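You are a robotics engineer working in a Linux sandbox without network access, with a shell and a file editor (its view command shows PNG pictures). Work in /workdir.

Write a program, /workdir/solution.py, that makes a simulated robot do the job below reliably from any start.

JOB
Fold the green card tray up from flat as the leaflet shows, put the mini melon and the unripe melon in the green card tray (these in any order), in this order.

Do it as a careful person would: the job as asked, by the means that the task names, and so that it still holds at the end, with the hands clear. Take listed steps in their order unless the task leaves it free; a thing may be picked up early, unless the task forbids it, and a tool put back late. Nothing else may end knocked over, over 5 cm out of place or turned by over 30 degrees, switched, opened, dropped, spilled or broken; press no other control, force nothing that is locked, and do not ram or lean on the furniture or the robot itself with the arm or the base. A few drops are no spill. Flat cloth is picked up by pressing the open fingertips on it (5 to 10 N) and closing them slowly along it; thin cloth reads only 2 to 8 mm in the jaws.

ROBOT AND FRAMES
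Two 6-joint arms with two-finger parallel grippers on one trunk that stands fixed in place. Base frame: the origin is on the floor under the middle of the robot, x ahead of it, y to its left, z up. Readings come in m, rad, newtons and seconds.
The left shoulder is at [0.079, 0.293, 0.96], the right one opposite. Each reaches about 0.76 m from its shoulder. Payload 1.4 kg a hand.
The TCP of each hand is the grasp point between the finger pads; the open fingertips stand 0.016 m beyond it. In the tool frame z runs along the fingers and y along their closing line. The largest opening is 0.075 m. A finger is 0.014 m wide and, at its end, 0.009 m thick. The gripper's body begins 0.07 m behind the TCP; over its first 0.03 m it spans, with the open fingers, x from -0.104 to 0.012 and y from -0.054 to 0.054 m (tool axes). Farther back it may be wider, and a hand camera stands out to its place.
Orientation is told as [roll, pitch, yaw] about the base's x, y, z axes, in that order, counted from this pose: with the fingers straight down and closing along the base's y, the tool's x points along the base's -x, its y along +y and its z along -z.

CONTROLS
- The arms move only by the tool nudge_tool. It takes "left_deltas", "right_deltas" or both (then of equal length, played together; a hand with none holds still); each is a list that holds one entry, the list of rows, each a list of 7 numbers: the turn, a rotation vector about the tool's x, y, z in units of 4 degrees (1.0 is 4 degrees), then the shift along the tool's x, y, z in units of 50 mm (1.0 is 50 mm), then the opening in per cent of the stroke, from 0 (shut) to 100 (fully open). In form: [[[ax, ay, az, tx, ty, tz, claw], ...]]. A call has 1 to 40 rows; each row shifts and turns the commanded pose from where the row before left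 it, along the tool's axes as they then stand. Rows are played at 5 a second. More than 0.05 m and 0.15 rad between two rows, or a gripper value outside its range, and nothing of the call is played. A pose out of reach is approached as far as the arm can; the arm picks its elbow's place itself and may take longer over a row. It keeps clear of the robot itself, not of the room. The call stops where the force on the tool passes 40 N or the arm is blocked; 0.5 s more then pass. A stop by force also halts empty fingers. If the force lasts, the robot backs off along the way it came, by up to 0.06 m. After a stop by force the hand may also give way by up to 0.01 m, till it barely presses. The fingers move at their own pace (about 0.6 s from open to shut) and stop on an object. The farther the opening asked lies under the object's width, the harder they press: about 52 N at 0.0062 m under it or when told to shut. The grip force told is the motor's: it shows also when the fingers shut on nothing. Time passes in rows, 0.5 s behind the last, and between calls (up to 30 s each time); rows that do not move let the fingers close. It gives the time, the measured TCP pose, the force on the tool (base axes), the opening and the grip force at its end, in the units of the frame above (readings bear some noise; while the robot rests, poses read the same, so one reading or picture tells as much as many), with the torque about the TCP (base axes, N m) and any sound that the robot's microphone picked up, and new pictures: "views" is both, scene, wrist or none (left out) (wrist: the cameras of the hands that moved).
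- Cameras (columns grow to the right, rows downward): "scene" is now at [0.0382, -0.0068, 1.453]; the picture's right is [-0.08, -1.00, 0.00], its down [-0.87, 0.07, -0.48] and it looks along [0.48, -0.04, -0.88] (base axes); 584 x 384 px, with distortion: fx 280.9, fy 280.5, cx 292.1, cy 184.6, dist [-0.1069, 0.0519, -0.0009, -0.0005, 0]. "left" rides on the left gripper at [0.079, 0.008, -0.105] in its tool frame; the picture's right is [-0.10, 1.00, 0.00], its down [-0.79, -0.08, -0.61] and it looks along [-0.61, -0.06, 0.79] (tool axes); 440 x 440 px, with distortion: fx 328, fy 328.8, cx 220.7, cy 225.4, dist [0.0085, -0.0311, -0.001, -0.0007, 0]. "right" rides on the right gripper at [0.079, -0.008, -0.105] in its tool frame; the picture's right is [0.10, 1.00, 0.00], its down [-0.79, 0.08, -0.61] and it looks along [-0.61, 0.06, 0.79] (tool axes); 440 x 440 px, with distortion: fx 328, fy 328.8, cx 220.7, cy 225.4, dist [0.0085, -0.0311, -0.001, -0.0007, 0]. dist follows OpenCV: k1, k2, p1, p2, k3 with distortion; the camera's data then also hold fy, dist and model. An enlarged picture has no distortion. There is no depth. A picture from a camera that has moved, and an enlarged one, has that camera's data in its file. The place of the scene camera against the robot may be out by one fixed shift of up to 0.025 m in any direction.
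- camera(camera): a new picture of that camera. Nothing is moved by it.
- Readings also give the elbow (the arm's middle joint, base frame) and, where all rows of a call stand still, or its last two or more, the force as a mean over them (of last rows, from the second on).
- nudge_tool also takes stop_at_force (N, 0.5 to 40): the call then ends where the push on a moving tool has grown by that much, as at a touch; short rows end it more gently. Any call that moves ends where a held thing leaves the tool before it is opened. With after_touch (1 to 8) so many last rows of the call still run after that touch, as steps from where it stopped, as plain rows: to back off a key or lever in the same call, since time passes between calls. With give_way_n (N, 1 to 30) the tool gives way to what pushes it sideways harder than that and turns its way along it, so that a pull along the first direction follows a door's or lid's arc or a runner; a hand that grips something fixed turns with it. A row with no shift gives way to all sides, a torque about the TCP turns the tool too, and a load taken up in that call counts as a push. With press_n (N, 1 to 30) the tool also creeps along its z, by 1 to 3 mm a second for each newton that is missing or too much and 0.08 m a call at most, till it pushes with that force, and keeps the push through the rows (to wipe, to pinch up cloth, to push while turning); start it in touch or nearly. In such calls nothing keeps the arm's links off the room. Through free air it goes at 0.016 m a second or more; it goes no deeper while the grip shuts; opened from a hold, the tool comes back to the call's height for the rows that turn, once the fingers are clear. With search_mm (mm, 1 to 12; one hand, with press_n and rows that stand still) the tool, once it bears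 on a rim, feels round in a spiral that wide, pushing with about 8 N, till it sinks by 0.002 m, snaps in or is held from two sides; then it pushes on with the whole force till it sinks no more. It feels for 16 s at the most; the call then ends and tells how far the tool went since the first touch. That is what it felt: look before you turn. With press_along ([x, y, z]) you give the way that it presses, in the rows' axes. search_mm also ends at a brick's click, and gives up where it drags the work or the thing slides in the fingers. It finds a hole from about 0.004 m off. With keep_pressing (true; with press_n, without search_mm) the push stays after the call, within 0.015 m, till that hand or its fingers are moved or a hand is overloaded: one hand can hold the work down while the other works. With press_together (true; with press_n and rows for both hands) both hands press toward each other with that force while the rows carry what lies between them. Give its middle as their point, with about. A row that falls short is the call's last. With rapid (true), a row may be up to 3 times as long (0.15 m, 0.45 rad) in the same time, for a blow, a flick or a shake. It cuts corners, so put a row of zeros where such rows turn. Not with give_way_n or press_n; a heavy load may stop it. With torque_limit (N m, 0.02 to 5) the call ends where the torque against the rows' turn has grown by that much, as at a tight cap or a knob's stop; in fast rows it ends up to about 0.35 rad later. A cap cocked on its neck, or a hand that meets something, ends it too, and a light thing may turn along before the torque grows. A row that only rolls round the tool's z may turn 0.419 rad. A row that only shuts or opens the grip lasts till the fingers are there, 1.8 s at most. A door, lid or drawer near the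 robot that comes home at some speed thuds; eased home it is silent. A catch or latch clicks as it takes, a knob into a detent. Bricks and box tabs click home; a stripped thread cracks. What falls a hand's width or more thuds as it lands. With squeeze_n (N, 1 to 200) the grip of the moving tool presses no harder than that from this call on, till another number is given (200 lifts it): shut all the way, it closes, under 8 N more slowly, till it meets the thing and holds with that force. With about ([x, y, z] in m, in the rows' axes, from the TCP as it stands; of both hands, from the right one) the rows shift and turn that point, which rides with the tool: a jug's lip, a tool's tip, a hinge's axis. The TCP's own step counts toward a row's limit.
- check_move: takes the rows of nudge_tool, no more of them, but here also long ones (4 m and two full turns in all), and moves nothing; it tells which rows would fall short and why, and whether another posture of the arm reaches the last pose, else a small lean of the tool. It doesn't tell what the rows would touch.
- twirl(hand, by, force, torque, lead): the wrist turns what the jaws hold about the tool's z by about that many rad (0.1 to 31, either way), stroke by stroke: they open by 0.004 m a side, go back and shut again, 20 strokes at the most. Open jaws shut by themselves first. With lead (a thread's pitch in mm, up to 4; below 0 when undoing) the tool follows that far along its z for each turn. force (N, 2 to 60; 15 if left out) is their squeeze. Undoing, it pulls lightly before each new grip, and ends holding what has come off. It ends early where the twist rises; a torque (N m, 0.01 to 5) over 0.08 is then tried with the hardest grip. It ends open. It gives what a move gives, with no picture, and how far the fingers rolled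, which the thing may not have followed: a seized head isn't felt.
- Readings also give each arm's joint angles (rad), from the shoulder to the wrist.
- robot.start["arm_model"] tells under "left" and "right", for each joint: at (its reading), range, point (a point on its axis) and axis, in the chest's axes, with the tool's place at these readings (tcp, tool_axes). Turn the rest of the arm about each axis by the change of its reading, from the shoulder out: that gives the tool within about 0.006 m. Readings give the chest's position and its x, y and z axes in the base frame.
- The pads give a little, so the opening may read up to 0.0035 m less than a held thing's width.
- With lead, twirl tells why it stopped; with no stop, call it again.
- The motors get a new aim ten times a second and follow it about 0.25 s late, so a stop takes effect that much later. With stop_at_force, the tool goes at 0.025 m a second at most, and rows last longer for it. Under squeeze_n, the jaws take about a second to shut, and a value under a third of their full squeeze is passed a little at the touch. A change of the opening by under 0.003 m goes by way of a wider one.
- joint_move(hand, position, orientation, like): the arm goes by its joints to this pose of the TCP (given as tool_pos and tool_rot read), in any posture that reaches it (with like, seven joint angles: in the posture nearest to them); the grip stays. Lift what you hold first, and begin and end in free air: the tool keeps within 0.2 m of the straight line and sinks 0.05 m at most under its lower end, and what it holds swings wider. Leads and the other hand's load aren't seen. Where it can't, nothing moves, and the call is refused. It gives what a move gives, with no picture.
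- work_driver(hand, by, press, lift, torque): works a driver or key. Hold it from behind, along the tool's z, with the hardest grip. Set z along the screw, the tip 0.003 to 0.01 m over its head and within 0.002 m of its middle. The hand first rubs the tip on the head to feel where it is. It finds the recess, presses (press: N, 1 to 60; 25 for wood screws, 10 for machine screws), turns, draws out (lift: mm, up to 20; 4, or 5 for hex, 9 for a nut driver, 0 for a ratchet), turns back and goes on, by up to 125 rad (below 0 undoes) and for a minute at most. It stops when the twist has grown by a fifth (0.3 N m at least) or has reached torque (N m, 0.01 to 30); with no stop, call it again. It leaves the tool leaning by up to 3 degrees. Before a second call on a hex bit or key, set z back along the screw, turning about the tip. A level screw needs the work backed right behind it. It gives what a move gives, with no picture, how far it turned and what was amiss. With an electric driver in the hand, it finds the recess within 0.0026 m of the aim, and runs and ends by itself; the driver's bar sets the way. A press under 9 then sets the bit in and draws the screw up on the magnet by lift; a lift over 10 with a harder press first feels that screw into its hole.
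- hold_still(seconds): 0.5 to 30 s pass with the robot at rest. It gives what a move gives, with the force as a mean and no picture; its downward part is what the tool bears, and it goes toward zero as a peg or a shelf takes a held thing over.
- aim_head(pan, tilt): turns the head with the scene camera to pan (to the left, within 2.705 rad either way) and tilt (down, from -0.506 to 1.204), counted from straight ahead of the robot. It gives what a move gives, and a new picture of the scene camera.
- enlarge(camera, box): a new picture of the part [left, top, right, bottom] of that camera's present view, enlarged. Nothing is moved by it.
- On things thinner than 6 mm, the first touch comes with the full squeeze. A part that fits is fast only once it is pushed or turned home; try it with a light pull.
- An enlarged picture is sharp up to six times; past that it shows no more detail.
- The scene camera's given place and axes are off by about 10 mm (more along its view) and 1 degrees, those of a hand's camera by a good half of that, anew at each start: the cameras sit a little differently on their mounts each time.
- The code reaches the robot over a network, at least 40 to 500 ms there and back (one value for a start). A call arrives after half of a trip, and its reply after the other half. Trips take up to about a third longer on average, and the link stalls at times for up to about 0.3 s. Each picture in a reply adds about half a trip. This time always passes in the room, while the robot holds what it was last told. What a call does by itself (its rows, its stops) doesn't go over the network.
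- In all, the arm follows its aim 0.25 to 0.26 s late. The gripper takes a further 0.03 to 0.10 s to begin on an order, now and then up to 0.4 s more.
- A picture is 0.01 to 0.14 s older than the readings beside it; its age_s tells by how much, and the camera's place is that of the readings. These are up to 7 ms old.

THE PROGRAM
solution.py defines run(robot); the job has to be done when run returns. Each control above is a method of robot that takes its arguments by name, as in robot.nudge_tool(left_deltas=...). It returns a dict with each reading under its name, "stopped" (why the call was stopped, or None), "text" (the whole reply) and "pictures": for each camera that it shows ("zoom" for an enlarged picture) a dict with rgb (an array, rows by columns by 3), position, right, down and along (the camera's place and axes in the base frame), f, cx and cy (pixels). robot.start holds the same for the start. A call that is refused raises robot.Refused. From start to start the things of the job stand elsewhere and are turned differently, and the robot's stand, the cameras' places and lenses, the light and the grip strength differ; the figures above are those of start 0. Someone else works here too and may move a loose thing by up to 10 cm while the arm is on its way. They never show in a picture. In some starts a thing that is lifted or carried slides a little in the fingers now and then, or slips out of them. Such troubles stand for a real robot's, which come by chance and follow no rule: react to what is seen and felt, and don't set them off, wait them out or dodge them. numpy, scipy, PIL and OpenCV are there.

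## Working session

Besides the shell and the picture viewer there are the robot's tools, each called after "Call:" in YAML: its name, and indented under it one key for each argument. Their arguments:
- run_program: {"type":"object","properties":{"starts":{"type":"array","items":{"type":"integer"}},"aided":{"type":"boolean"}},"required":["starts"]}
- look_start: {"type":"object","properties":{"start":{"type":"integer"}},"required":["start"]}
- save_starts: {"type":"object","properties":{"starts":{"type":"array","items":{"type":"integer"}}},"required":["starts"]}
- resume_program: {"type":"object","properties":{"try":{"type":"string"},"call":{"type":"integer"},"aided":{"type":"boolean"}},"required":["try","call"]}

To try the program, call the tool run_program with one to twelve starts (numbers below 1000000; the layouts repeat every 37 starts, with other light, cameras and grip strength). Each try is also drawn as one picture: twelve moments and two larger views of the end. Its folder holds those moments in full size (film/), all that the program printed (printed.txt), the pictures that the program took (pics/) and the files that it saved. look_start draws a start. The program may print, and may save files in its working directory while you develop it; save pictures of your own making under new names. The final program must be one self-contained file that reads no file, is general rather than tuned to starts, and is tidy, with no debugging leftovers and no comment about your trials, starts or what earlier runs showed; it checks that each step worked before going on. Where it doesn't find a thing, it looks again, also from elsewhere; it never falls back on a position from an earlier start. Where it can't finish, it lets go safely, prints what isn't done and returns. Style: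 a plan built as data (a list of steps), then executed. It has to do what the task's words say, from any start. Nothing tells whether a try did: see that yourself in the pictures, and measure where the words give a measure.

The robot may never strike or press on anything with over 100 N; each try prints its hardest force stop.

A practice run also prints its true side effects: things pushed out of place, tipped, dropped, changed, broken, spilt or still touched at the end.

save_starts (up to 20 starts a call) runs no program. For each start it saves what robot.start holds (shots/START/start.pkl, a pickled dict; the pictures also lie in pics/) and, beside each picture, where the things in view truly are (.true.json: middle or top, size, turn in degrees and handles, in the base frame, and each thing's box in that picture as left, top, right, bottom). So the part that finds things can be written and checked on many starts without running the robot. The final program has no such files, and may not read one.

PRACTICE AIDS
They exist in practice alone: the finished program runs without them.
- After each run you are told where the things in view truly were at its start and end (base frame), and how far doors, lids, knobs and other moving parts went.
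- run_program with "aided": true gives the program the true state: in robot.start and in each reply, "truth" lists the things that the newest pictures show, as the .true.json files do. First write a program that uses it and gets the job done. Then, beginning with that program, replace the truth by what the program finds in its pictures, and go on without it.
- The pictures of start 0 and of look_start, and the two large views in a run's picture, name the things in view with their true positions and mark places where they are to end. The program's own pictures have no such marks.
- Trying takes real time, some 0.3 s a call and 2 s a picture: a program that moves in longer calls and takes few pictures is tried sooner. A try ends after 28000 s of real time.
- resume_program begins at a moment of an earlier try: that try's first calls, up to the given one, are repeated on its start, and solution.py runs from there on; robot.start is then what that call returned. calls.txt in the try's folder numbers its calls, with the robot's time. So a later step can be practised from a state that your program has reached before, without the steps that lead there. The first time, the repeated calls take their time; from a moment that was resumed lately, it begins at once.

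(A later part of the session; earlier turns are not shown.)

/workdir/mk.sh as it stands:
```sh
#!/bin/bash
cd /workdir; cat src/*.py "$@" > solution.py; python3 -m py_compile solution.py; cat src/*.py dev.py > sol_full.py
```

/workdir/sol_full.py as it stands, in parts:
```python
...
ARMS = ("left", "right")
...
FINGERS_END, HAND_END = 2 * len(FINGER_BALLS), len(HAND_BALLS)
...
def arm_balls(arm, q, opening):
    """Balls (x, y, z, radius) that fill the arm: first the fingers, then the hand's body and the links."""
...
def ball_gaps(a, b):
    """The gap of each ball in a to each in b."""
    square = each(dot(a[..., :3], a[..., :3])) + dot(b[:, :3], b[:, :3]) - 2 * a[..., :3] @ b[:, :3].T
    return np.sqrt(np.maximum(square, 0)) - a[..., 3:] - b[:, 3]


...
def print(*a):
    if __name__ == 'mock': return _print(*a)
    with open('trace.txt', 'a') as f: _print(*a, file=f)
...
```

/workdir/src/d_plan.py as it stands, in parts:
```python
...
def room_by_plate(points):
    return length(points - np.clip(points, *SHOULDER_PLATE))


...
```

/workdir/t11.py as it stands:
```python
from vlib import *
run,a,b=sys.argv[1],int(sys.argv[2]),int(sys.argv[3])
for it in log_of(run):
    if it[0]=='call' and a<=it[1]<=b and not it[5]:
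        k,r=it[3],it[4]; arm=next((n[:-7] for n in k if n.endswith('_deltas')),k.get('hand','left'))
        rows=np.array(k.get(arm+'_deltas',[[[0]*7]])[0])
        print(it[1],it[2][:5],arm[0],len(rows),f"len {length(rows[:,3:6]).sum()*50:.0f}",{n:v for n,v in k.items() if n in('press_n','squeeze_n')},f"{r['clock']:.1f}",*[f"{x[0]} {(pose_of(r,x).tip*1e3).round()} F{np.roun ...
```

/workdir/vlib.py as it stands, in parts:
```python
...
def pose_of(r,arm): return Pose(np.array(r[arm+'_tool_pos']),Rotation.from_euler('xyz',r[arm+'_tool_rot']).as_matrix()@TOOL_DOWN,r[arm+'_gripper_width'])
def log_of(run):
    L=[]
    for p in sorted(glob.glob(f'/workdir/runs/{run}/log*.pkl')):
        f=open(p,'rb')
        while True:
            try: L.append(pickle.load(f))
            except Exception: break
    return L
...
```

View /workdir/runs/062_start324/film.png

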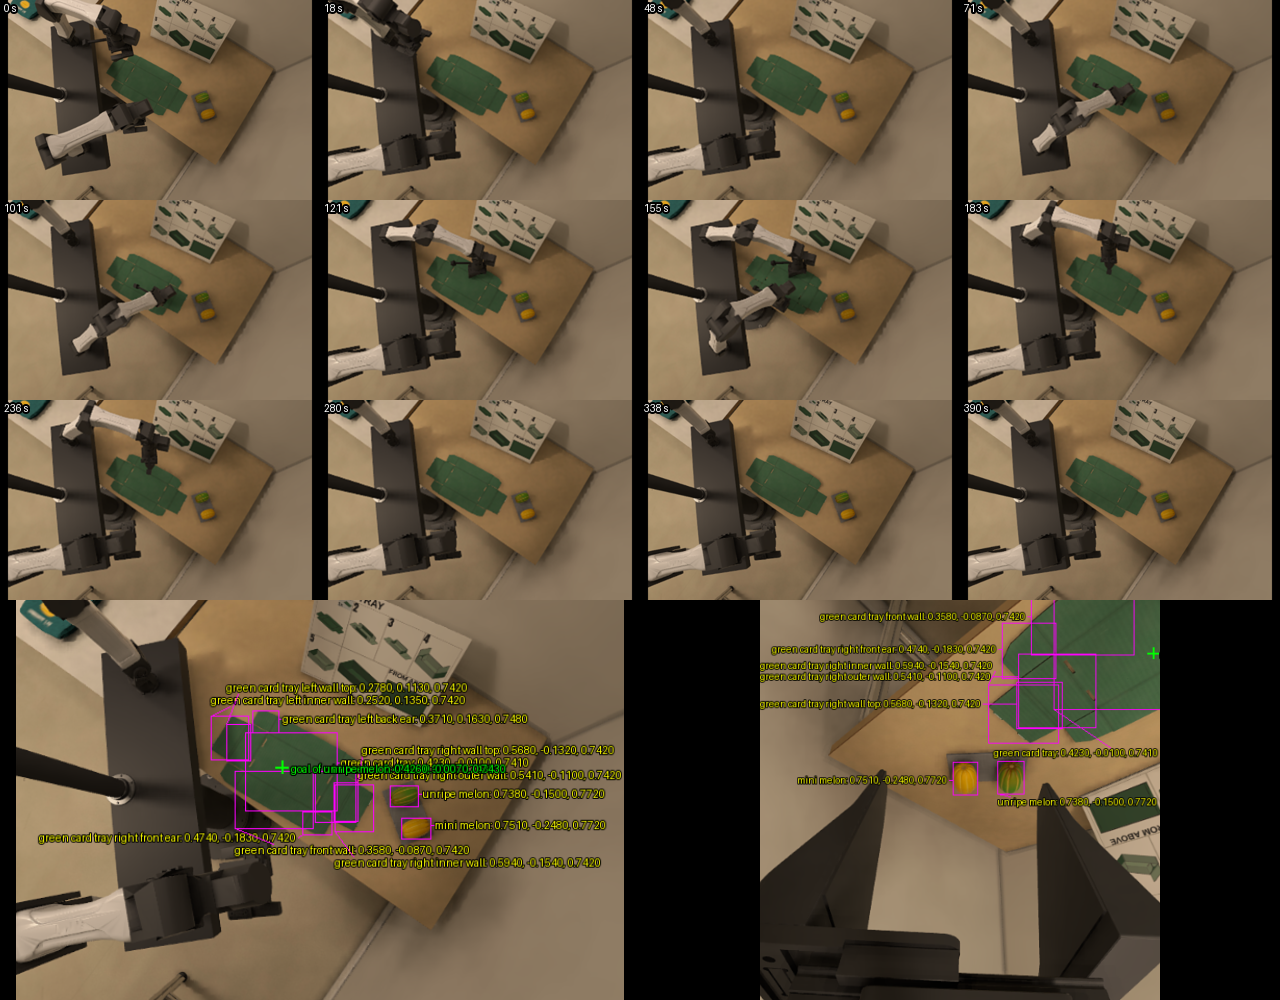

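View /workdir/runs/062_start327/film.png

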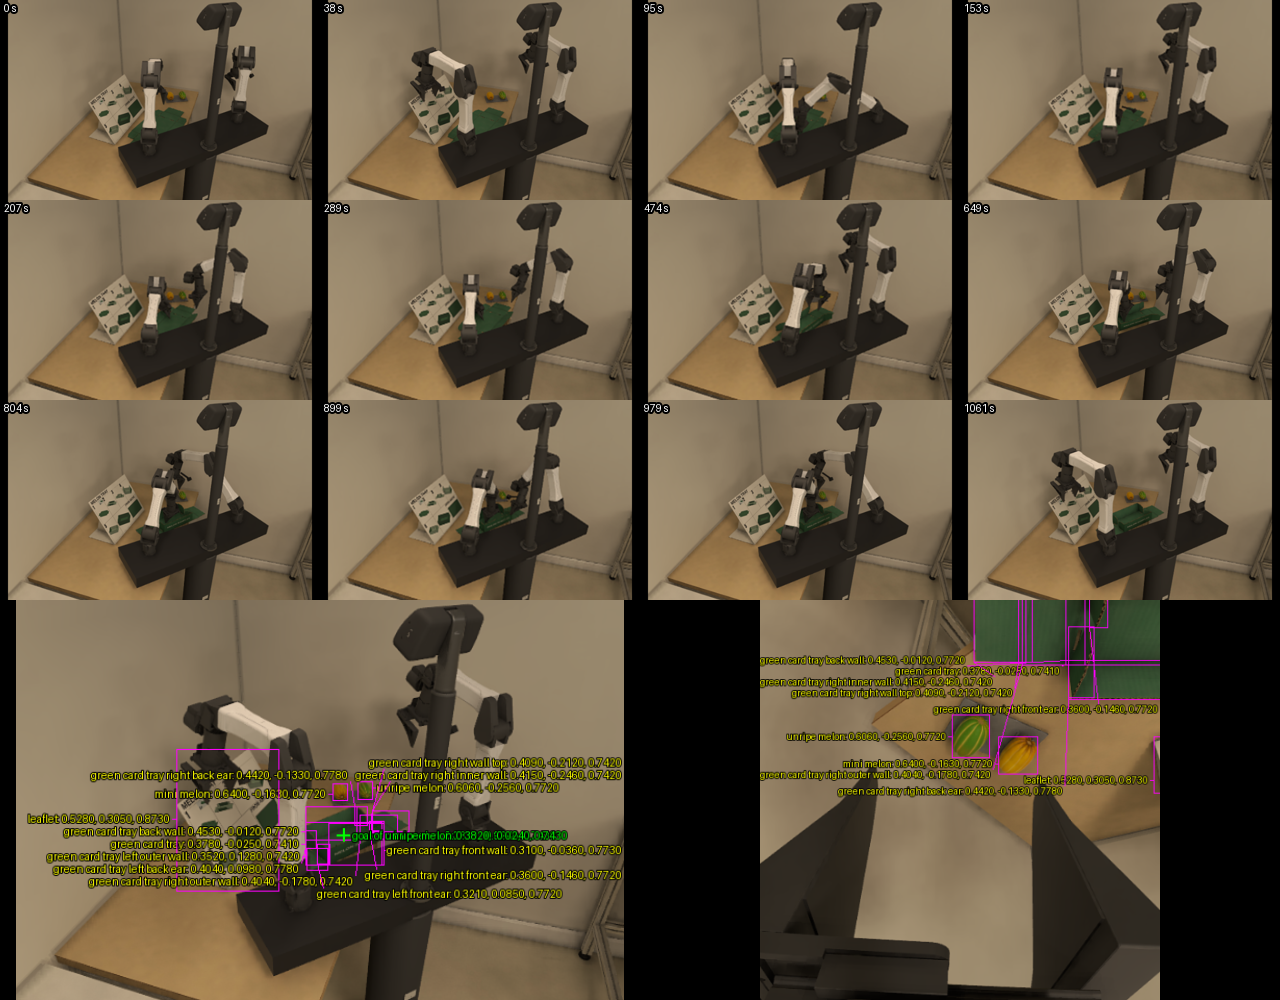

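```bash
cd /workdir; ./mk.sh dev.py
```

```text
(no output)
```

Call:
run_program:
  starts: [324,327]

```text
start 324: the program ran to its end; ended at 364 s after 221 calls; force stops 2, the hardest at 40 N; side effects: none; picture: runs/063_start324/film.png
truly, at the start (base frame, m): green card tray middle [0.43, 0.0, 0.741], turned -40.0 degrees; mini melon middle [0.751, -0.248, 0.772], turned 9.0 degrees; green card tray inside top [0.432, 0.003, 0.743], turned -40.0 degrees; unripe melon middle [0.738, -0.15, 0.772], turned -171.0 degrees; green card tray left outer wall middle [0.311, 0.1, 0.741], turned to 0.0 degrees (shut 90.0, open 0.0); green card tray left wall top middle [0.285, 0.122, 0.741], turned to 0.0 degrees (shut 90.0, open 0.0); green card tray left inner wall middle [0.258, 0.144, 0.741], turned to 0.0 degrees (shut 90.0, open 0.0); green card tray left back ear middle [0.378, 0.173, 0.741], turned to 0.0 degrees (shut 90.0, open 0.0); green card tray front wall middle [0.365, -0.077, 0.741], turned to 0.0 degrees (shut 90.0, open 0.0); green card tray left front ear middle [0.25, 0.021, 0.741], turned to 0.0 degrees (shut 90.0, open 0.0); green card tray right front ear middle [0.481, -0.173, 0.741], turned to 0.0 degrees (shut 90.0, open 0.0); green card tray back wall middle [0.495, 0.077, 0.741], turned to 0.0 degrees (shut 90.0, open 0.0); green card tray right outer wall middle [0.548, -0.1, 0.741], turned to 0.0 degrees (shut 90.0, open 0.0); green card tray right wall top middle [0.575, -0.123, 0.741], turned to 0.0 degrees (shut 90.0, open 0.0); green card tray right inner wall middle [0.601, -0.145, 0.741], turned to 0.0 degrees (shut 90.0, open 0.0); green card tray right back ear middle [0.609, -0.022, 0.741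], turned to 0.0 degrees (shut 90.0, open 0.0)
truly, at the end (base frame, m): green card tray middle [0.425, -0.007, 0.741], turned -40.0 degrees; mini melon middle [0.751, -0.248, 0.772], turned 9.0 degrees; green card tray inside top [0.427, -0.004, 0.743], turned -40.0 degrees; unripe melon middle [0.738, -0.15, 0.772], turned -171.0 degrees; green card tray right front ear middle [0.476, -0.18, 0.742], turned to 0.1 degrees (shut 90.0, open 0.0); green card tray front wall middle [0.36, -0.084, 0.742], turned to 0.2 degrees (shut 90.0, open 0.0); green card tray left back ear middle [0.372, 0.165, 0.749], turned to 0.0 degrees (shut 90.0, open 0.0); green card tray left inner wall middle [0.253, 0.137, 0.742], turned to -0.2 degrees (shut 90.0, open 0.0); green card tray right outer wall middle [0.543, -0.107, 0.742], turned to 0.2 degrees (shut 90.0, open 0.0); green card tray left wall top middle [0.279, 0.115, 0.742], turned to -0.3 degrees (shut 90.0, open 0.0); green card tray right wall top middle [0.57, -0.129, 0.742], turned to -0.3 degrees (shut 90.0, open 0.0)
truly, parts that move: green card tray left outer wall turns from 90 (shut) to 0 (open) degrees: 0 at the start, 0 to 2.2 on the way, 0.2 at the end; green card tray left wall top turns from 90 (shut) to 0 (open) degrees: 0 at the start, -0.3 to 0 on the way, -0.3 at the end; green card tray left inner wall turns from 90 (shut) to 0 (open) degrees: 0 at the start, -0.2 to 0 on the way, -0.2 at the end; green card tray left back ear turns from 90 (shut) to 0 (open) degrees: 0 at the start, 0 to 0 on the way, 0 at the end; green card tray front wall turns from 90 (shut) to 0 (open) degrees: 0 at the start, 0 to 13 on the way, 0.2 at the end; green card tray left front ear turns from 90 (shut) to 0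 (open) degrees: 0 at the start, 0 to 0.2 on the way, 0.1 at the end; green card tray right front ear turns from 90 (shut) to 0 (open) degrees: 0 at the start, 0 to 0.2 on the way, 0.1 at the end; green card tray back wall turns from 90 (shut) to 0 (open) degrees: 0 at the start, 0 to 41.2 on the way, 14.2 at the end

start 327: the program ran to its end; ended at 1421 s after 559 calls; force stops 0; side effects: none; picture: runs/063_start327/film.png
truly, at the start (base frame, m): green card tray middle [0.354, 0.09, 0.741], turned -59.0 degrees; mini melon middle [0.64, -0.163, 0.772], turned 161.0 degrees; green card tray inside top [0.357, 0.092, 0.743], turned -59.0 degrees; unripe melon middle [0.606, -0.256, 0.772], turned -19.0 degrees; green card tray front wall middle [0.267, 0.038, 0.741], turned to 0.0 degrees (shut 90.0, open 0.0); green card tray left outer wall middle [0.274, 0.223, 0.741], turned to 0.0 degrees (shut 90.0, open 0.0); green card tray back wall middle [0.44, 0.142, 0.741], turned to 0.0 degrees (shut 90.0, open 0.0); green card tray left wall top middle [0.256, 0.253, 0.741], turned to 0.0 degrees (shut 90.0, open 0.0); green card tray left back ear middle [0.361, 0.271, 0.741], turned to 0.0 degrees (shut 90.0, open 0.0); green card tray left inner wall middle [0.238, 0.282, 0.741], turned to 0.0 degrees (shut 90.0, open 0.0); green card tray right outer wall middle [0.434, -0.043, 0.741], turned to 0.0 degrees (shut 90.0, open 0.0); green card tray right front ear middle [0.346, -0.09, 0.741], turned to 0.0 degrees (shut 90.0, open 0.0); leaflet middle [0.527, 0.305, 0.873], turned -50.0 degrees; green card tray right back ear middle [0.517, 0.012, 0.741], turned to 0.0 degrees (shut 90.0, open 0.0); green card tray right wall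 top middle [0.452, -0.073, 0.741], turned to 0.0 degrees (shut 90.0, open 0.0); green card tray right inner wall middle [0.469, -0.102, 0.741], turned to 0.0 degrees (shut 90.0, open 0.0)
truly, at the end (base frame, m): green card tray middle [0.366, 0.037, 0.741], turned -88.0 degrees; mini melon middle [0.368, -0.028, 0.77], turned -115.0 degrees; green card tray inside top [0.37, 0.038, 0.743], turned -88.0 degrees; unripe melon middle [0.369, 0.085, 0.77], turned 113.0 degrees; green card tray right wall top middle [0.371, -0.083, 0.804], turned to 92.6 degrees (shut 90.0, open 0.0); leaflet middle [0.529, 0.307, 0.873], turned -50.0 degrees; green card tray right outer wall middle [0.371, -0.086, 0.773], turned to 89.6 degrees (shut 90.0, open 0.0); green card tray left wall top middle [0.361, 0.158, 0.804], turned to 93.3 degrees (shut 90.0, open 0.0); green card tray right inner wall middle [0.371, -0.079, 0.773], turned to 86.8 degrees (shut 90.0, open 0.0); green card tray front wall middle [0.297, 0.035, 0.773], turned to 90.5 degrees (shut 90.0, open 0.0)
truly, parts that move: green card tray front wall turns from 90 (shut) to 0 (open) degrees: 0 at the start, 0 to 151.6 on the way, 90.5 at the end; green card tray left outer wall turns from 90 (shut) to 0 (open) degrees: 0 at the start, -4.2 to 90.5 on the way, 89.6 at the end; green card tray back wall turns from 90 (shut) to 0 (open) degrees: 0 at the start, 0 to 153.3 on the way, 90.9 at the end; green card tray left wall top turns from 90 (shut) to 0 (open) degrees: 0 at the start, -1.4 to 98.2 on the way, 93.3 at the end; green card tray left back ear turns from 90 (shut) to 0 (open) degrees: 0 at the start, -53 to 159.9 on the way, 89.7 at the end; green card tray left inner wall turns from 90 (shut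) to 0 (open) degrees: 0 at the start, -1.1 to 112.4 on the way, 86 at the end; green card tray right outer wall turns from 90 (shut) to 0 (open) degrees: 0 at the start, 0 to 90.6 on the way, 89.6 at the end; green card tray right front ear turns from 90 (shut) to 0 (open) degrees: 0 at the start, -45.6 to 163.8 on the way, 90 at the end
```

```bash
cd /workdir; cp old/final_062.py solution.py; python3 tr.py 063 324 | cut -c1-520; python3 tr.py 063 327 | sed -E 's/hold \[[^]]*\] //; s/ F\[[^]]*\] w[0-9.]+//g' | cut -c1-330 | head -32
```

```text
--- 324
survey (.442,-.002,-40) W-2,-1 share .90 None scene [-28 -10 14 3 -4 -6] mounts {'l': [3.0, -2.0, 5.0], 'r': [2.0, -1.0, 2.0]}; melons m [.767 -.246 .771] u [.752 -.147 .771]; leaflet [.683 .182] 50 False
#23 29s lift far W; hold [42 -24] l at [7 126 6] z(.13,.10) x179; at edge 13 dz 4 True l [8 122 5] F[-8 3 3] w.2; lifted l [8 103 50] F[8 11 1] w.2; SEE l (.441,-.002,-39) W-2,19
#47 86s lift near W; hold [-0 21] r at [-6 -139 -1] z(-.00,-.10) x180; at edge 2 dz 1 True r [-6 -145 3] F[-1 -9 -2] w.0; lifted r [-6 -138 49] F[-0 -15 -1] w.0; SEE r (.441,-.001,-39) W-3,18
#74 130s lift near W; hold [-0 22] r at [-7 -139 -1] z(.00,-.10) x-180; at edge 3 dz 1 True r [-5 -145 3] F[0 -9 -2] w.0; lifted r [-5 -138 49] F[0 -15 -1] w.0; SEE r (.441,-.002,-39) W-2,17 [-1 E2,0 O2 I0] ; SEE l (.441,-.002,-39) W-1,12 [-1 E2,1 O2 I0]
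#95 160s lift near W; hold [-2 21] r at [-6 -139 -1] z(-.00,-.10) x180; at edge 3 dz 0 True r [-5 -146 4] F[-2 -9 -1] w.0; lifted r [-5 -137 48] F[1 -12 -2] w.0; SEE r (.440,-.003,-39) W0,13 [-1 E3,1] [+1 E-1,1] ; SEE l (.441,-.003,-39) W-1,13 [-1 E3,1 O2 I0] [+1 E0,0]
#125 205s lift near W; hold [-2 21] r at [-6 -139 -1] z(-.00,-.10) x180; at edge 2 dz 1 True r [-6 -146 5] F[-2 -11 -1] w.0; lifted r [-6 -138 49] F[-2 -16 -1] w.0; SEE r (.440,-.003,-39) W0,14 [-1 E3,1 O2 I-1] [+1 E-1,1] ; SEE l (.440,-.003,-39) W0,14 [-1 E4,1 O2 I-1] [+1 E0,0]
#155 250s lift near W; hold [-1 22] r at [-6 -139 -1] z(-.00,-.10) x180; at edge 3 dz 1 True r [-5 -146 5] F[-0 -10 -1] w.0; lifted r [-5 -138 49] F[-0 -14 -1] w.0; STOP #175 row4 l 40N; !! right hand was stopped: row4 l 40N; SEE l (.438,-.006,-40) W1,14 [-1 E4,1 O2 I-1] [+1 E0,1 O1 I-3] s.90W
#187 298s lift near W; hold [-1 21] r at [-4 -137 -3] z(.25,-.10) x1; at edge 4 dz -2 True r [-5 -142 3] F[-2 -6 -2] w.2; lifted r [-5 -134 49] F[1 -14 0] w.2; STOP #207 row5 l 40N; !! right hand was stopped: row5 l 40N; SEE l (.437,-.009,-40) W2,14 [-1 E5,1 O2 I-1] [+1 E1,0 O2 I-3] s.91W; Stopped: could not lift near W Not done: raise Ws; turn ears in; close right end; close left end; bring tray within reach; put melons in tray; last look.
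--- 327
survey (.358,.085,-59) W0,-2 share .93 None scene [9 -14 -4 -6 -4 11] mounts {'l': [3.0, -2.0, -3.0], 'r': [-2.0, 1.0, 6.0]}; melons m [.651 -.167 .771] u [.613 -.256 .771]; leaflet [.479 .229] 40 False
#23 38s lift far W; l at [-20 129 -4] z(-.00,.10) x-180; at edge 4 dz -1 True l [-19 134 -1]; lifted l [-18 117 41]; SEE l (.358,.086,-59) W0,14
#45 drag to (.358,-.004,-59) ; SEE l (.356,-.007,-59) W1,12 s.92W
#62 154s lift near W; r at [44 -133 0] z(-.00,-.10) x180; at edge 2 dz -6 False r [45 -140 -3]; lifted r [45 -118 41]; SEE r (.349,-.001,-59) W22,12 [+1 E1,2]
#86 drag to (.379,-.001,-59) ; SEE l (.389,.007,-59) W22,14 [+1 E1,2] s.93W
#102 241s fold near W; r at [64 -128 8] z(-.19,.23) x-177; pushed r [67 -57 50]; pushed -3 r [66 -34 27]; SEE r (.390,.008,-58) W89,12 [-1 E-23,-1] [+1 E-24,0]
#125 drag to (.360,.008,-68) W; SEE l (.361,.007,-70) W89,12 [-1 E-24,-2] [+1 E-24,0] s.74W
#141 359s fold far W; l at [5 129 2] z(.37,-.09) x-118; pushed l [3 42 48]; pushed -3 l [3 25 30]; SEE l (.363,.007,-69) W89,92 [-1 E-25,-28] [+1 E-23,-28] ; SEE l (.362,.007,-69) W89,93 [-1 E-23,-28 O0 I-3] [+1 E-24,-29]
#174 drag to (.362,.007,-89) W; SEE l (.359,.008,-89) W89,91 [-1 E-23,-27] [+1 E-24,-29] s.75W
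#187 470s turn in near ear of left end; l at [-164 -90 33] z(.32,-.00) x-17; pushed l [-86 -51 50]; SEE l (.359,.011,-89) W82,90 [-1 E95,-27] [+1 E-24,-27]
#207 522s turn in far ear of left end; aim r s.70W; aim l s.71W; l at [-162 94 33] z(.00,.00) x-15; pushed l [-83 54 50]; SEE l (.359,.012,-89) W83,83 [-1 E99,95 O2 I-2] [+1 E-25,-27]
#231 598s turn in near ear of right end; aim r s.68W; r at [159 -99 30] z(-.32,-.00) x-163; pushed r [82 -63 52]; SEE r (.361,.010,-89) W79,85 [-1 E99,95] [+1 E99,-27]
#254 666s turn in far ear of right end; r at [159 94 32] z(-.32,-.00) x-163; pushed r [82 54 56]; SEE r (.361,.011,-89) W80,79 [-1 E96,96] [+1 E97,95] ; SEE l (.362,.008,-89) W79,79 [-1 E96,103 O1 I-3] [+1 E89,96] s.71W
#285 743s straighten near W; r at [93 -84 47] z(-.37,.00) x-0; pushed r [92 -76 51]; pushed on -0 r [92 -76 51]; SEE r (.362,.014,-89) W90,79 [-1 E96,103 O2 I-3] [+1 E90,95]
#304 793s straighten far W; r at [96 80 50] z(-.37,.00) x-117; pushed r [98 74 51]; pushed on 1 r [98 74 51]; SEE r (.360,.011,-89) W90,92 [-1 E96,103 O2 I-3] [+1 E90,96]
#315 817s lift flap of right end; r at [249 -4 -1] z(.10,.00) x-90; at edge 6 dz -7 False r [252 -3 -8]; lifted r [214 -3 82]; SEE r (.360,.009,-89) W91,92 [-1 E96,103 O2 I-3] [+1 E90,96 O10 I0]
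#332 846s raise outer wall of right end; r at [248 -2 7] z(-.20,-.00) x-149; pushed r [100 -4 106]; SEE r (.360,.011,-89) W91,93 [-1 E96,103 O2 I-3] [+1 E96,95 O50 I9] s.79W
#346 drag to (.360,.041,-79) W; SEE l (.365,.030,-84) W91,92 [-1 E96,103 O2 I-3] [+1 E97,95 O50 I10] s.81W
#363 drag to (.360,.041,-79) W; SEE l (.368,.032,-84) W91,92 [+1 E97,95 O50 I10] s.82W
#377 967s roll inner wall of right end over; r at [194 -2 88] z(-.08,-.00) x-90; pushed r [104 -5 25]; pinched r [113 -4 26]; pressed r [113 -5 24]; pressed r [113 -5 21]; pinched r [116 -4 24]; pressed r [117 -4 21]; HEARD click, click; pressed r [116 -6 15]; aim r s.69W; pressed rim r [113 -10 61]; SEE l (.371,.029,-86) W90,93
#415 1048s lift flap of left end; aim l s.67W; l at [-253 1 -0] z(-.10,.13) x-91; at edge 5 dz -1 True l [-257 0 1]; lifted l [-218 -0 90]; SEE l (.371,.035,-86) W90,92 [-1 E95,95 O8 I-1] [+1 E97,96 O91 I180] s.70W
#439 1099s raise outer wall of left end; aim l s.70W; l at [-254 1 4] z(.08,.20) x-89; pushed l [-106 -1 108]; SEE l (.371,.033,-85) W90,92 [-1 E93,95 O50 I4] [+1 E97,96 O91 I180]
#464 1184s roll inner wall of left end over; l at [-206 0 83] z(.00,.00) x-90; pushed l [-107 -2 27]; pinched l [-116 -3 28]; pressed l [-116 -4 26]; pinched l [-119 -1 27]; HEARD click, click; pressed l [-120 -1 22]; pressed rim l [-116 -5 62]
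#493 1247s pick up unripe melon; melons m [.65 -.166 .771] u [.613 -.256 .771]; grasp r 0/0 tilt 22 slope 9 cam -.3 skew 1; close [-4 -6 0] False; grasp r 5/0 tilt 22 slope 9 cam -.3 skew 1; stage 1 lag [3 2 -1] now [1 -2 -0] r [298 208 72]; close [2 1 -2] False; grasp r 5/0 tilt 22 slope 9 cam -.3 skew 1; stage 2 lag [1 0 -1] n
#504 1292s lay unripe melon in tray; aim r s.69W; laid -9 r [-62 -4 15]; melons m [.651 -.166 .771] u [.377 .077 .771]
#524 1330s pick up mini melon; melons m [.65 -.165 .771] u [.377 .077 .771]; grasp r 0/0 tilt 32 slope 0 cam -.5 skew 11; close [-5 -2 2] False; grasp r 0/0 tilt 32 slope 0 cam -.5 skew 8; stage 1 lag [0 -0 -0] now [-0 2 1] r [210 243 64]; close [2 -2 -1] False; grasp r 0/0 tilt 32 slope 0 cam -.5 skew 9; stage 2 lag [1 2 -1] no
#535 1376s lay mini melon in tray; laid -10 r [46 0 12]; melons m [.382 -.032 .771] u [.377 .077 .771]
#553 1408s look work over; SEE l (.370,.030,-87) W90,92 [-1 E93,95 O86 I180] [+1 E97,96 O91 I177] ; melons m [.381 -.033 .771] u [.377 .077 .771]; The tray is folded and both melons are in it.
```

```bash
cd /workdir; python3 t11.py 063_start324 50 70 | cut -c1-190; python3 t11.py 063_start324 170 177 | cut -c1-190; ls runs/063_start324/film; cat > t75.py <<'E'
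from vlib import *
L=log_of('063_start324')
for it in L:
    if it[0]=='call' and it[1] in (64,65,66,67,68,173,174,175,205,206,207) and not it[5]:
        r=it[4]; q={a:np.delete(r[a+'_joint angles'],2) for a in ARMS}; B={a:arm_balls(a,q[a],r[a+'_gripper_width']) for a in ARMS}
        g=ball_gaps(B['left'],B['right']); i,j=np.unravel_index(g.argmin(),g.shape)
        print(it[1],f'gap {g.min()*1e3:.0f}',i,j,B['left'][i],B['right'][j],'\n    L',q['left'],'R',q['right'], 'Lx',pose_of(r,'left').R[:,0],'Lz',pose_of(r,'left').R[:,2],'plate',(room_by_plate(B['right'][:,:3])-B['right'][:,3]).min().round(3))
print(FINGERS_END,HAND_END)
E
python3 t75.py
```

```text
50 joint r 1 len 0 {} 94.9 l [ 320.  411. 1068.] F[1. 0. 2.] w74.7 g0 r [457. -46. 821.] F[-0.  0.  0.] w0.0 g46 
51 nudge r 11 len 373 {} 97.8 l [ 320.  411. 1068.] F[2. 0. 1.] w74.7 g0 r [ 344. -284. 1067.] F[ 1.  0. -0.] w74.6 g0 
52 nudge l 13 len 490 {} 101.1 l [469.  14. 894.] F[-8.  4. -2.] w74.7 g0 r [ 343. -285. 1067.] F[1. 1. 0.] w74.6 g0 
55 nudge l 2 len 0 {} 103.5 l [467.  14. 891.] F[ 6. -4.  2.] w0.0 g46 r [ 343. -285. 1067.] F[2. 0. 1.] w74.6 g0 
56 nudge l 6 len 132 {} 105.4 l [458.  18. 763.] F[-5.  2.  1.] w0.0 g46 r [ 343. -285. 1067.] F[0. 1. 1.] w74.6 g0 
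57 nudge l 2 len 18 {} 106.5 l [458.  18. 745.] F[ 0. -0.  1.] w0.0 g46 r [ 343. -285. 1067.] F[1. 0. 1.] w74.6 g0 
58 nudge l 5 len 0 {'press_n': 9.8} 108.2 l [456.  16. 741.] F[-2.  2.  9.] w0.0 g46 r [ 343. -285. 1067.] F[2. 0. 0.] w74.6 g0 
59 nudge l 5 len 0 {'press_n': 17.8} 109.9 l [455.  16. 739.] F[ 4.  4. 20.] w0.0 g45 r [ 343. -285. 1067.] F[1. 0. 1.] w74.6 g0 
60 nudge l 5 len 0 {'press_n': 24.0} 111.5 l [454.  16. 737.] F[ 4.  5. 25.] w0.0 g47 r [ 343. -285. 1068.] F[ 1.  0. -0.] w74.6 g0 
61 nudge r 9 len 254 {} 114.1 l [454.  16. 737.] F[ 3.  5. 24.] w0.0 g46 r [ 351. -110.  891.] F[-3. -1.  0.] w74.6 g0 
64 nudge r 2 len 0 {} 116.4 l [454.  16. 737.] F[ 3.  5. 25.] w0.0 g46 r [ 351. -110.  890.] F[-0.  0. -0.] w0.0 g41 
65 nudge r 6 len 148 {} 118.3 l [454.  16. 737.] F[ 2.  5. 24.] w0.0 g45 r [ 334. -121.  758.] F[-1.  0.  2.] w0.0 g42 
66 nudge r 1 len 7 {} 119.2 l [454.  15. 737.] F[ 4.  5. 24.] w0.0 g46 r [ 334. -121.  751.] F[-1. -0.  2.] w0.0 g41 
67 nudge r 2 len 8 {} 120.3 l [454.  15. 737.] F[ 3.  6. 24.] w0.0 g46 r [ 333. -121.  743.] F[0. 0. 1.] w0.0 g42 
68 nudge r 2 len 5 {} 121.4 l [454.  15. 737.] F[ 2.  6. 23.] w0.0 g46 r [ 333. -121.  741.] F[-2. -1. 11.] w0.0 g41 
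69 nudge r 6 len 56 {} 123.3 l [454.  15. 737.] F[ 3.  5. 24.] w0.0 g46 r [ 345. -110.  743.] F[-6. -6. -2.] w0.0 g42 
70 nudge r 13 len 53 {} 126.6 l [453.  17. 739.] F[ 4.  6. 26.] w0.0 g46 r [ 349. -104.  789.] F[ -9. -11.  -1.] w0.0 g41 
170 nudge r 1 len 7 {} 274.9 l [454.  14. 737.] F[ 3.  6. 24.] w0.0 g46 r [ 333. -124.  750.] F[-0. -0.  2.] w0.0 g46 
171 nudge r 2 len 8 {} 276.0 l [454.  14. 737.] F[ 4.  4. 25.] w0.0 g46 r [ 333. -125.  742.] F[-0. -0.  2.] w0.0 g46 
172 nudge r 2 len 5 {} 277.1 l [453.  13. 737.] F[ 3.  5. 24.] w0.0 g46 r [ 333. -124.  741.] F[ 1. -1. 12.] w0.0 g46 
173 nudge r 6 len 56 {} 279.0 l [453.  13. 737.] F[ 4.  6. 24.] w0.0 g46 r [ 344. -113.  745.] F[-6. -7. -1.] w0.0 g46 
174 nudge r 13 len 53 {} 282.3 l [453.  15. 740.] F[ 5.  5. 25.] w0.0 g46 r [ 349. -107.  789.] F[ -9. -11.  -1.] w0.0 g46 
175 nudge r 7 len 87 {} 283.6 l [453.  11. 742.] F[ 4. -1.  5.] w0.0 g0 r [ 350. -107.  791.] F[-4. -3.  0.] w0.0 g47 
176 nudge r 2 len 0 {} 284.8 l [453.  11. 743.] F[ 6. -2.  5.] w0.0 g0 r [ 350. -107.  792.] F[-2. -1.  0.] w0.0 g45 
177 nudge r 6 len 75 {} 286.7 l [453.  11. 743.] F[ 5. -1.  6.] w0.0 g0 r [ 350. -107.  864.] F[ 1.  0. -2.] w0.0 g46 
00_0s.png
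01_25s.png
02_42s.png
03_75s.png
04_98s.png
05_117s.png
06_146s.png
07_174s.png
08_216s.png
09_270s.png
10_317s.png
11_364s.png
64 gap 98 50 47 [0.502 0.065 0.985 0.04 ] [ 0.464 -0.089  1.064  0.04 ] 
    L [0.489 1.155 0.986 0.906 1.283 0.351] R [0.48  0.471 1.541 1.222 1.606 1.169] Lx [-0.988  0.151  0.009] Lz [-0.054 -0.293 -0.955] plate 0.045
65 gap 83 26 47 [0.457 0.007 0.846 0.017] [ 0.447 -0.102  0.933  0.04 ] 
    L [0.489 1.155 0.986 0.906 1.283 0.351] R [0.473 0.616 1.895 0.717 1.606 1.169] Lx [-0.988  0.151  0.011] Lz [-0.055 -0.292 -0.955] plate 0.045
66 gap 79 26 47 [0.457 0.007 0.846 0.017] [ 0.447 -0.102  0.926  0.04 ] 
    L [0.489 1.155 0.986 0.906 1.283 0.351] R [0.473 0.632 1.902 0.696 1.606 1.169] Lx [-0.988  0.151  0.011] Lz [-0.055 -0.292 -0.955] plate 0.045
67 gap 74 26 47 [0.457 0.007 0.846 0.017] [ 0.446 -0.102  0.917  0.04 ] 
    L [0.489 1.155 0.986 0.906 1.283 0.351] R [0.475 0.653 1.909 0.67  1.606 1.171] Lx [-0.988  0.151  0.011] Lz [-0.055 -0.292 -0.955] plate 0.045
68 gap 73 26 47 [0.457 0.007 0.846 0.017] [ 0.446 -0.102  0.915  0.04 ] 
    L [0.489 1.155 0.986 0.906 1.283 0.351] R [0.473 0.66  1.908 0.665 1.602 1.168] Lx [-0.988  0.151  0.011] Lz [-0.055 -0.292 -0.955] plate 0.045
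173 gap 64 25 47 [0.477 0.002 0.846 0.017] [ 0.456 -0.091  0.919  0.04 ] 
    L [0.494 1.155 0.984 0.908 1.286 0.356] R [0.485 0.686 1.834 0.71  1.611 1.169] Lx [-0.988  0.152  0.009] Lz [-0.053 -0.29  -0.956] plate 0.045
174 gap 63 49 47 [0.504 0.062 0.95  0.04 ] [ 0.464 -0.075  0.96   0.04 ] 
    L [0.492 1.154 0.981 0.918 1.286 0.356] R [0.508 0.646 1.695 0.93  1.641 1.175] Lx [-0.988  0.151  0.014] Lz [-0.058 -0.287 -0.956] plate 0.045
175 gap 68 49 47 [0.505 0.063 0.951 0.04 ] [ 0.463 -0.079  0.964  0.04 ] 
    L [0.49  1.154 0.976 0.918 1.265 0.356] R [0.501 0.627 1.714 0.911 1.632 1.175] Lx [-0.988  0.151  0.016] Lz [-0.063 -0.308 -0.949] plate 0.045
205 gap 60 36 47 [0.431 0.043 0.84  0.017] [0.336 0.011 0.902 0.04 ] 
    L [0.45  1.079 1.175 0.953 1.297 1.857] R [ 0.845  0.648  2.009  0.565  1.82  -1.604] Lx [-0.133 -0.961  0.242] Lz [-0.174 -0.217 -0.96 ] plate 0.045
206 gap 63 41 26 [ 0.462 -0.041  0.881  0.02 ] [ 0.362 -0.048  0.879  0.017] 
    L [0.45  1.075 1.173 0.96  1.297 1.855] R [ 0.846  0.595  1.864  0.82   1.822 -1.595] Lx [-0.131 -0.962  0.241] Lz [-0.176 -0.216 -0.96 ] plate 0.045
207 gap 64 41 26 [ 0.461 -0.041  0.885  0.02 ] [ 0.36  -0.051  0.883  0.017] 
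    L [0.449 1.075 1.168 0.976 1.276 1.85 ] R [ 0.846  0.569  1.892  0.803  1.824 -1.595] Lx [-0.131 -0.957  0.257] Lz [-0.193 -0.23  -0.954] plate 0.045
22 45
```

```bash
cd /workdir; python3 - <<'E'
import glob,re
rows=[]
for p in sorted(glob.glob('runs/05[6-9]_*/trace.txt')+glob.glob('runs/06*/trace.txt')):
    t=open(p).read()
    for blk in re.split(r'^== ',t,flags=re.M):
        m=re.match(r'#\d+ \d+s lift the (near|far) long',blk)
        if not m: continue
        h=re.search(r'hold \[\s*(-?[\d.]+)\s+(-?[\d.]+)',blk); e=re.search(r'at edge.*?\[\s*(-?[\d.]+)\s+(-?[\d.]+)\s+(-?[\d.]+)',blk); l=re.search(r'lifted \w \[\s*(-?[\d.]+)\s+(-?[\d.]+)\s+(-?[\d.]+)\] F\[\s*(-?[\d.]+)\s+(-?[\d.]+)',blk); s=re.search(r'SEE.*? W(-?\d+),(-?\d+)',blk)
        if h and e and l and s: rows.append((m[1],abs(float(h[2])),p.split('/')[1],float(h[1]),float(l[1]),abs(float(e[2]))-abs(float(l[2])),abs(float(l[5])),s[1],s[2]))
for k in('near','far'):
    print(k); print(' | '.join(f"{r[2][9:]} v{r[1]:.0f} in{r[5]:.0f} F{r[6]:.0f} W{r[7] if k=='near' else r[8]}" for r in sorted(rows) if r[0]==k))
E
ls runs/062_start327/pics | grep png | tail -75 | tr '\n' ' '
```

```text
near
309 v2 in23 F9 W22 | 302 v10 in23 F11 W21 | 186 v11 in22 F11 W23 | 198 v11 in21 F13 W21 | 306 v11 in23 F12 W24 | 139 v21 in9 F15 W4 | 315 v21 in26 F12 W24 | 324 v21 in8 F16 W0 | 324 v21 in9 F12 W0 | 324 v21 in8 F14 W2 | 324 v21 in7 F15 W-3 | 139 v22 in24 F11 W23 | 192 v22 in24 F11 W22 | 200 v22 in21 F13 W22 | 312 v22 in20 F10 W21 | 324 v22 in8 F14 W1 | 324 v22 in7 F15 W-2 | 122 v23 in22 F12 W21 | 128 v23 in21 F11 W20 | 131 v23 in22 F12 W23 | 203 v23 in23 F12 W23 | 208 v23 in21 F12 W21 | 209 v23 in22 F12 W21 | 216 v23 in20 F11 W18 | 303 v23 in23 F12 W21 | 305 v23 in22 F14 W22 | 311 v23 in21 F13 W20 | 310 v23 in23 F12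 W22 | 314 v23 in24 F15 W22 | 320 v23 in22 F12 W19 | 117 v24 in23 F13 W21 | 124 v24 in21 F11 W20 | 146 v24 in22 F11 W22 | 210 v24 in21 F11 W20 | 215 v24 in22 F12 W21 | 218 v24 in22 F1 W23 | 307 v24 in21 F11 W20 | 308 v24 in21 F11 W20 | 304 v24 in27 F10 W20 | 317 v24 in21 F13 W21 | 318 v24 in22 F12 W20 | 319 v24 in20 F12 W21 | 321 v24 in21 F12 W21 | 346 v24 in57 F5 W9 | 327 v24 in22 F13 W22 | 114 v25 in23 F2 W22 | 123 v25 in22 F11 W22 | 125 v25 in24 F13 W22 | 137 v25 in24 F12 W24 | 201 v25 in22 F10 W20 | 300 v25 in20 F11 W21 | 304 v25 in24 F8 W19 | 310 v25 in22 F12 W21 | 316 v25 in23 F14 W23 | 301 v26 in21 F12 W21 | 88 v26 in23 F12 W24 | 347 v26 in23 F13 W23 | 309 v27 in57 F3 W10 | 313 v27 in21 F12 W21
far
346 v12 in19 F8 W14 | 198 v14 in19 F9 W12 | 309 v14 in19 F9 W11 | 124 v15 in19 F10 W12 | 309 v15 in18 F9 W12 | 121 v23 in59 F5 W-4 | 121 v23 in59 F5 W-5 | 121 v23 in58 F6 W-5 | 121 v23 in59 F4 W-4 | 121 v24 in59 F5 W-5 | 121 v24 in56 F7 W28 | 139 v24 in17 F10 W17 | 303 v24 in21 F11 W12 | 305 v24 in17 F10 W11 | 314 v24 in19 F9 W13 | 321 v24 in20 F12 W10 | 324 v24 in19 F11 W19 | 114 v25 in26 F10 W11 | 192 v25 in25 F11 W14 | 203 v25 in17 F11 W14 | 209 v25 in21 F10 W12 | 304 v25 in13 F15 W-2 | 304 v25 in18 F12 W21 | 327 v25 in17 F9 W14 | 122 v26 in20 F10 W12 | 131 v26 in16 F10 W14 | 146 v26 in19 F9 W14 | 200 v26 in17 F10 W14 | 216 v26 in18 F11 W12 | 300 v26 in19 F10 W14 | 302 v26 in20 F12 W17 | 304 v26 in24 F12 W18 | 304 v26 in14 F12 W3 | 304 v26 in16 F15 W-1 | 304 v26 in16 F11 W-3 | 304 v26 in17 F14 W-4 | 306 v26 in22 F11 W14 | 310 v26 in20 F11 W10 | 311 v26 in18 F10 W14 | 304 v26 in14 F13 W20 | 304 v26 in27 F11 W21 | 304 v26 in16 F11 W12 | 304 v26 in10 F15 W-3 | 304 v26 in13 F13 W-1 | 317 v26 in19 F11 W13 | 318 v26 in19 F10 W11 | 320 v26 in16 F11 W13 | 114 v27 in55 F3 W-1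 | 117 v27 in23 F11 W15 | 128 v27 in22 F11 W11 | 137 v27 in35 F9 W26 | 137 v27 in23 F12 W8 | 186 v27 in18 F12 W14 | 201 v27 in18 F11 W11 | 208 v27 in18 F10 W12 | 218 v27 in23 F7 W11 | 307 v27 in20 F9 W12 | 310 v27 in21 F12 W9 | 315 v27 in17 F12 W14 | 316 v27 in19 F10 W13 | 347 v27 in22 F12 W16 | 123 v28 in17 F10 W13 | 125 v28 in20 F10 W13 | 215 v28 in19 F8 W13 | 88 v28 in23 F10 W13 | 312 v28 in16 F11 W15 | 319 v28 in17 F10 W13 | 210 v29 in19 F11 W13 | 301 v29 in18 F10 W13 | 308 v30 in18 F10 W13 | 313 v30 in19 F5 W10
250_right.png 251_zoom.png 257_left.png 258_zoom.png 259_scene.png 266_left.png 267_zoom.png 273_left.png 274_zoom.png 281_right.png 282_zoom.png 283_scene.png 284_zoom.png 291_right.png 292_zoom.png 298_left.png 299_zoom.png 307_left.png 308_zoom.png 309_scene.png 310_zoom.png 312_left.png 313_zoom.png 319_right.png 320_zoom.png 328_right.png 329_zoom.png 334_left.png 335_right.png 336_zoom.png 338_left.png 339_zoom.png 346_right.png 347_zoom.png 348_scene.png 350_right.png 351_zoom.png 358_right.png 359_zoom.png 362_right.png 363_zoom.png 364_scene.png 366_right.png 367_zoom.png 374_right.png 375_zoom.png 377_right.png 378_zoom.png 386_right.png 387_zoom.png 389_right.png 390_zoom.png 391_scene.png 393_right.png 394_zoom.png 401_right.png 402_zoom.png 404_right.png 405_zoom.png 413_right.png 414_zoom.png 416_right.png 417_zoom.png 418_scene.png 420_right.png 421_zoom.png 428_right.png 429_zoom.png 431_right.png 432_zoom.png 439_right.png 441_zoom.png 443_right.png 444_zoom.png 445_scene.png 
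```

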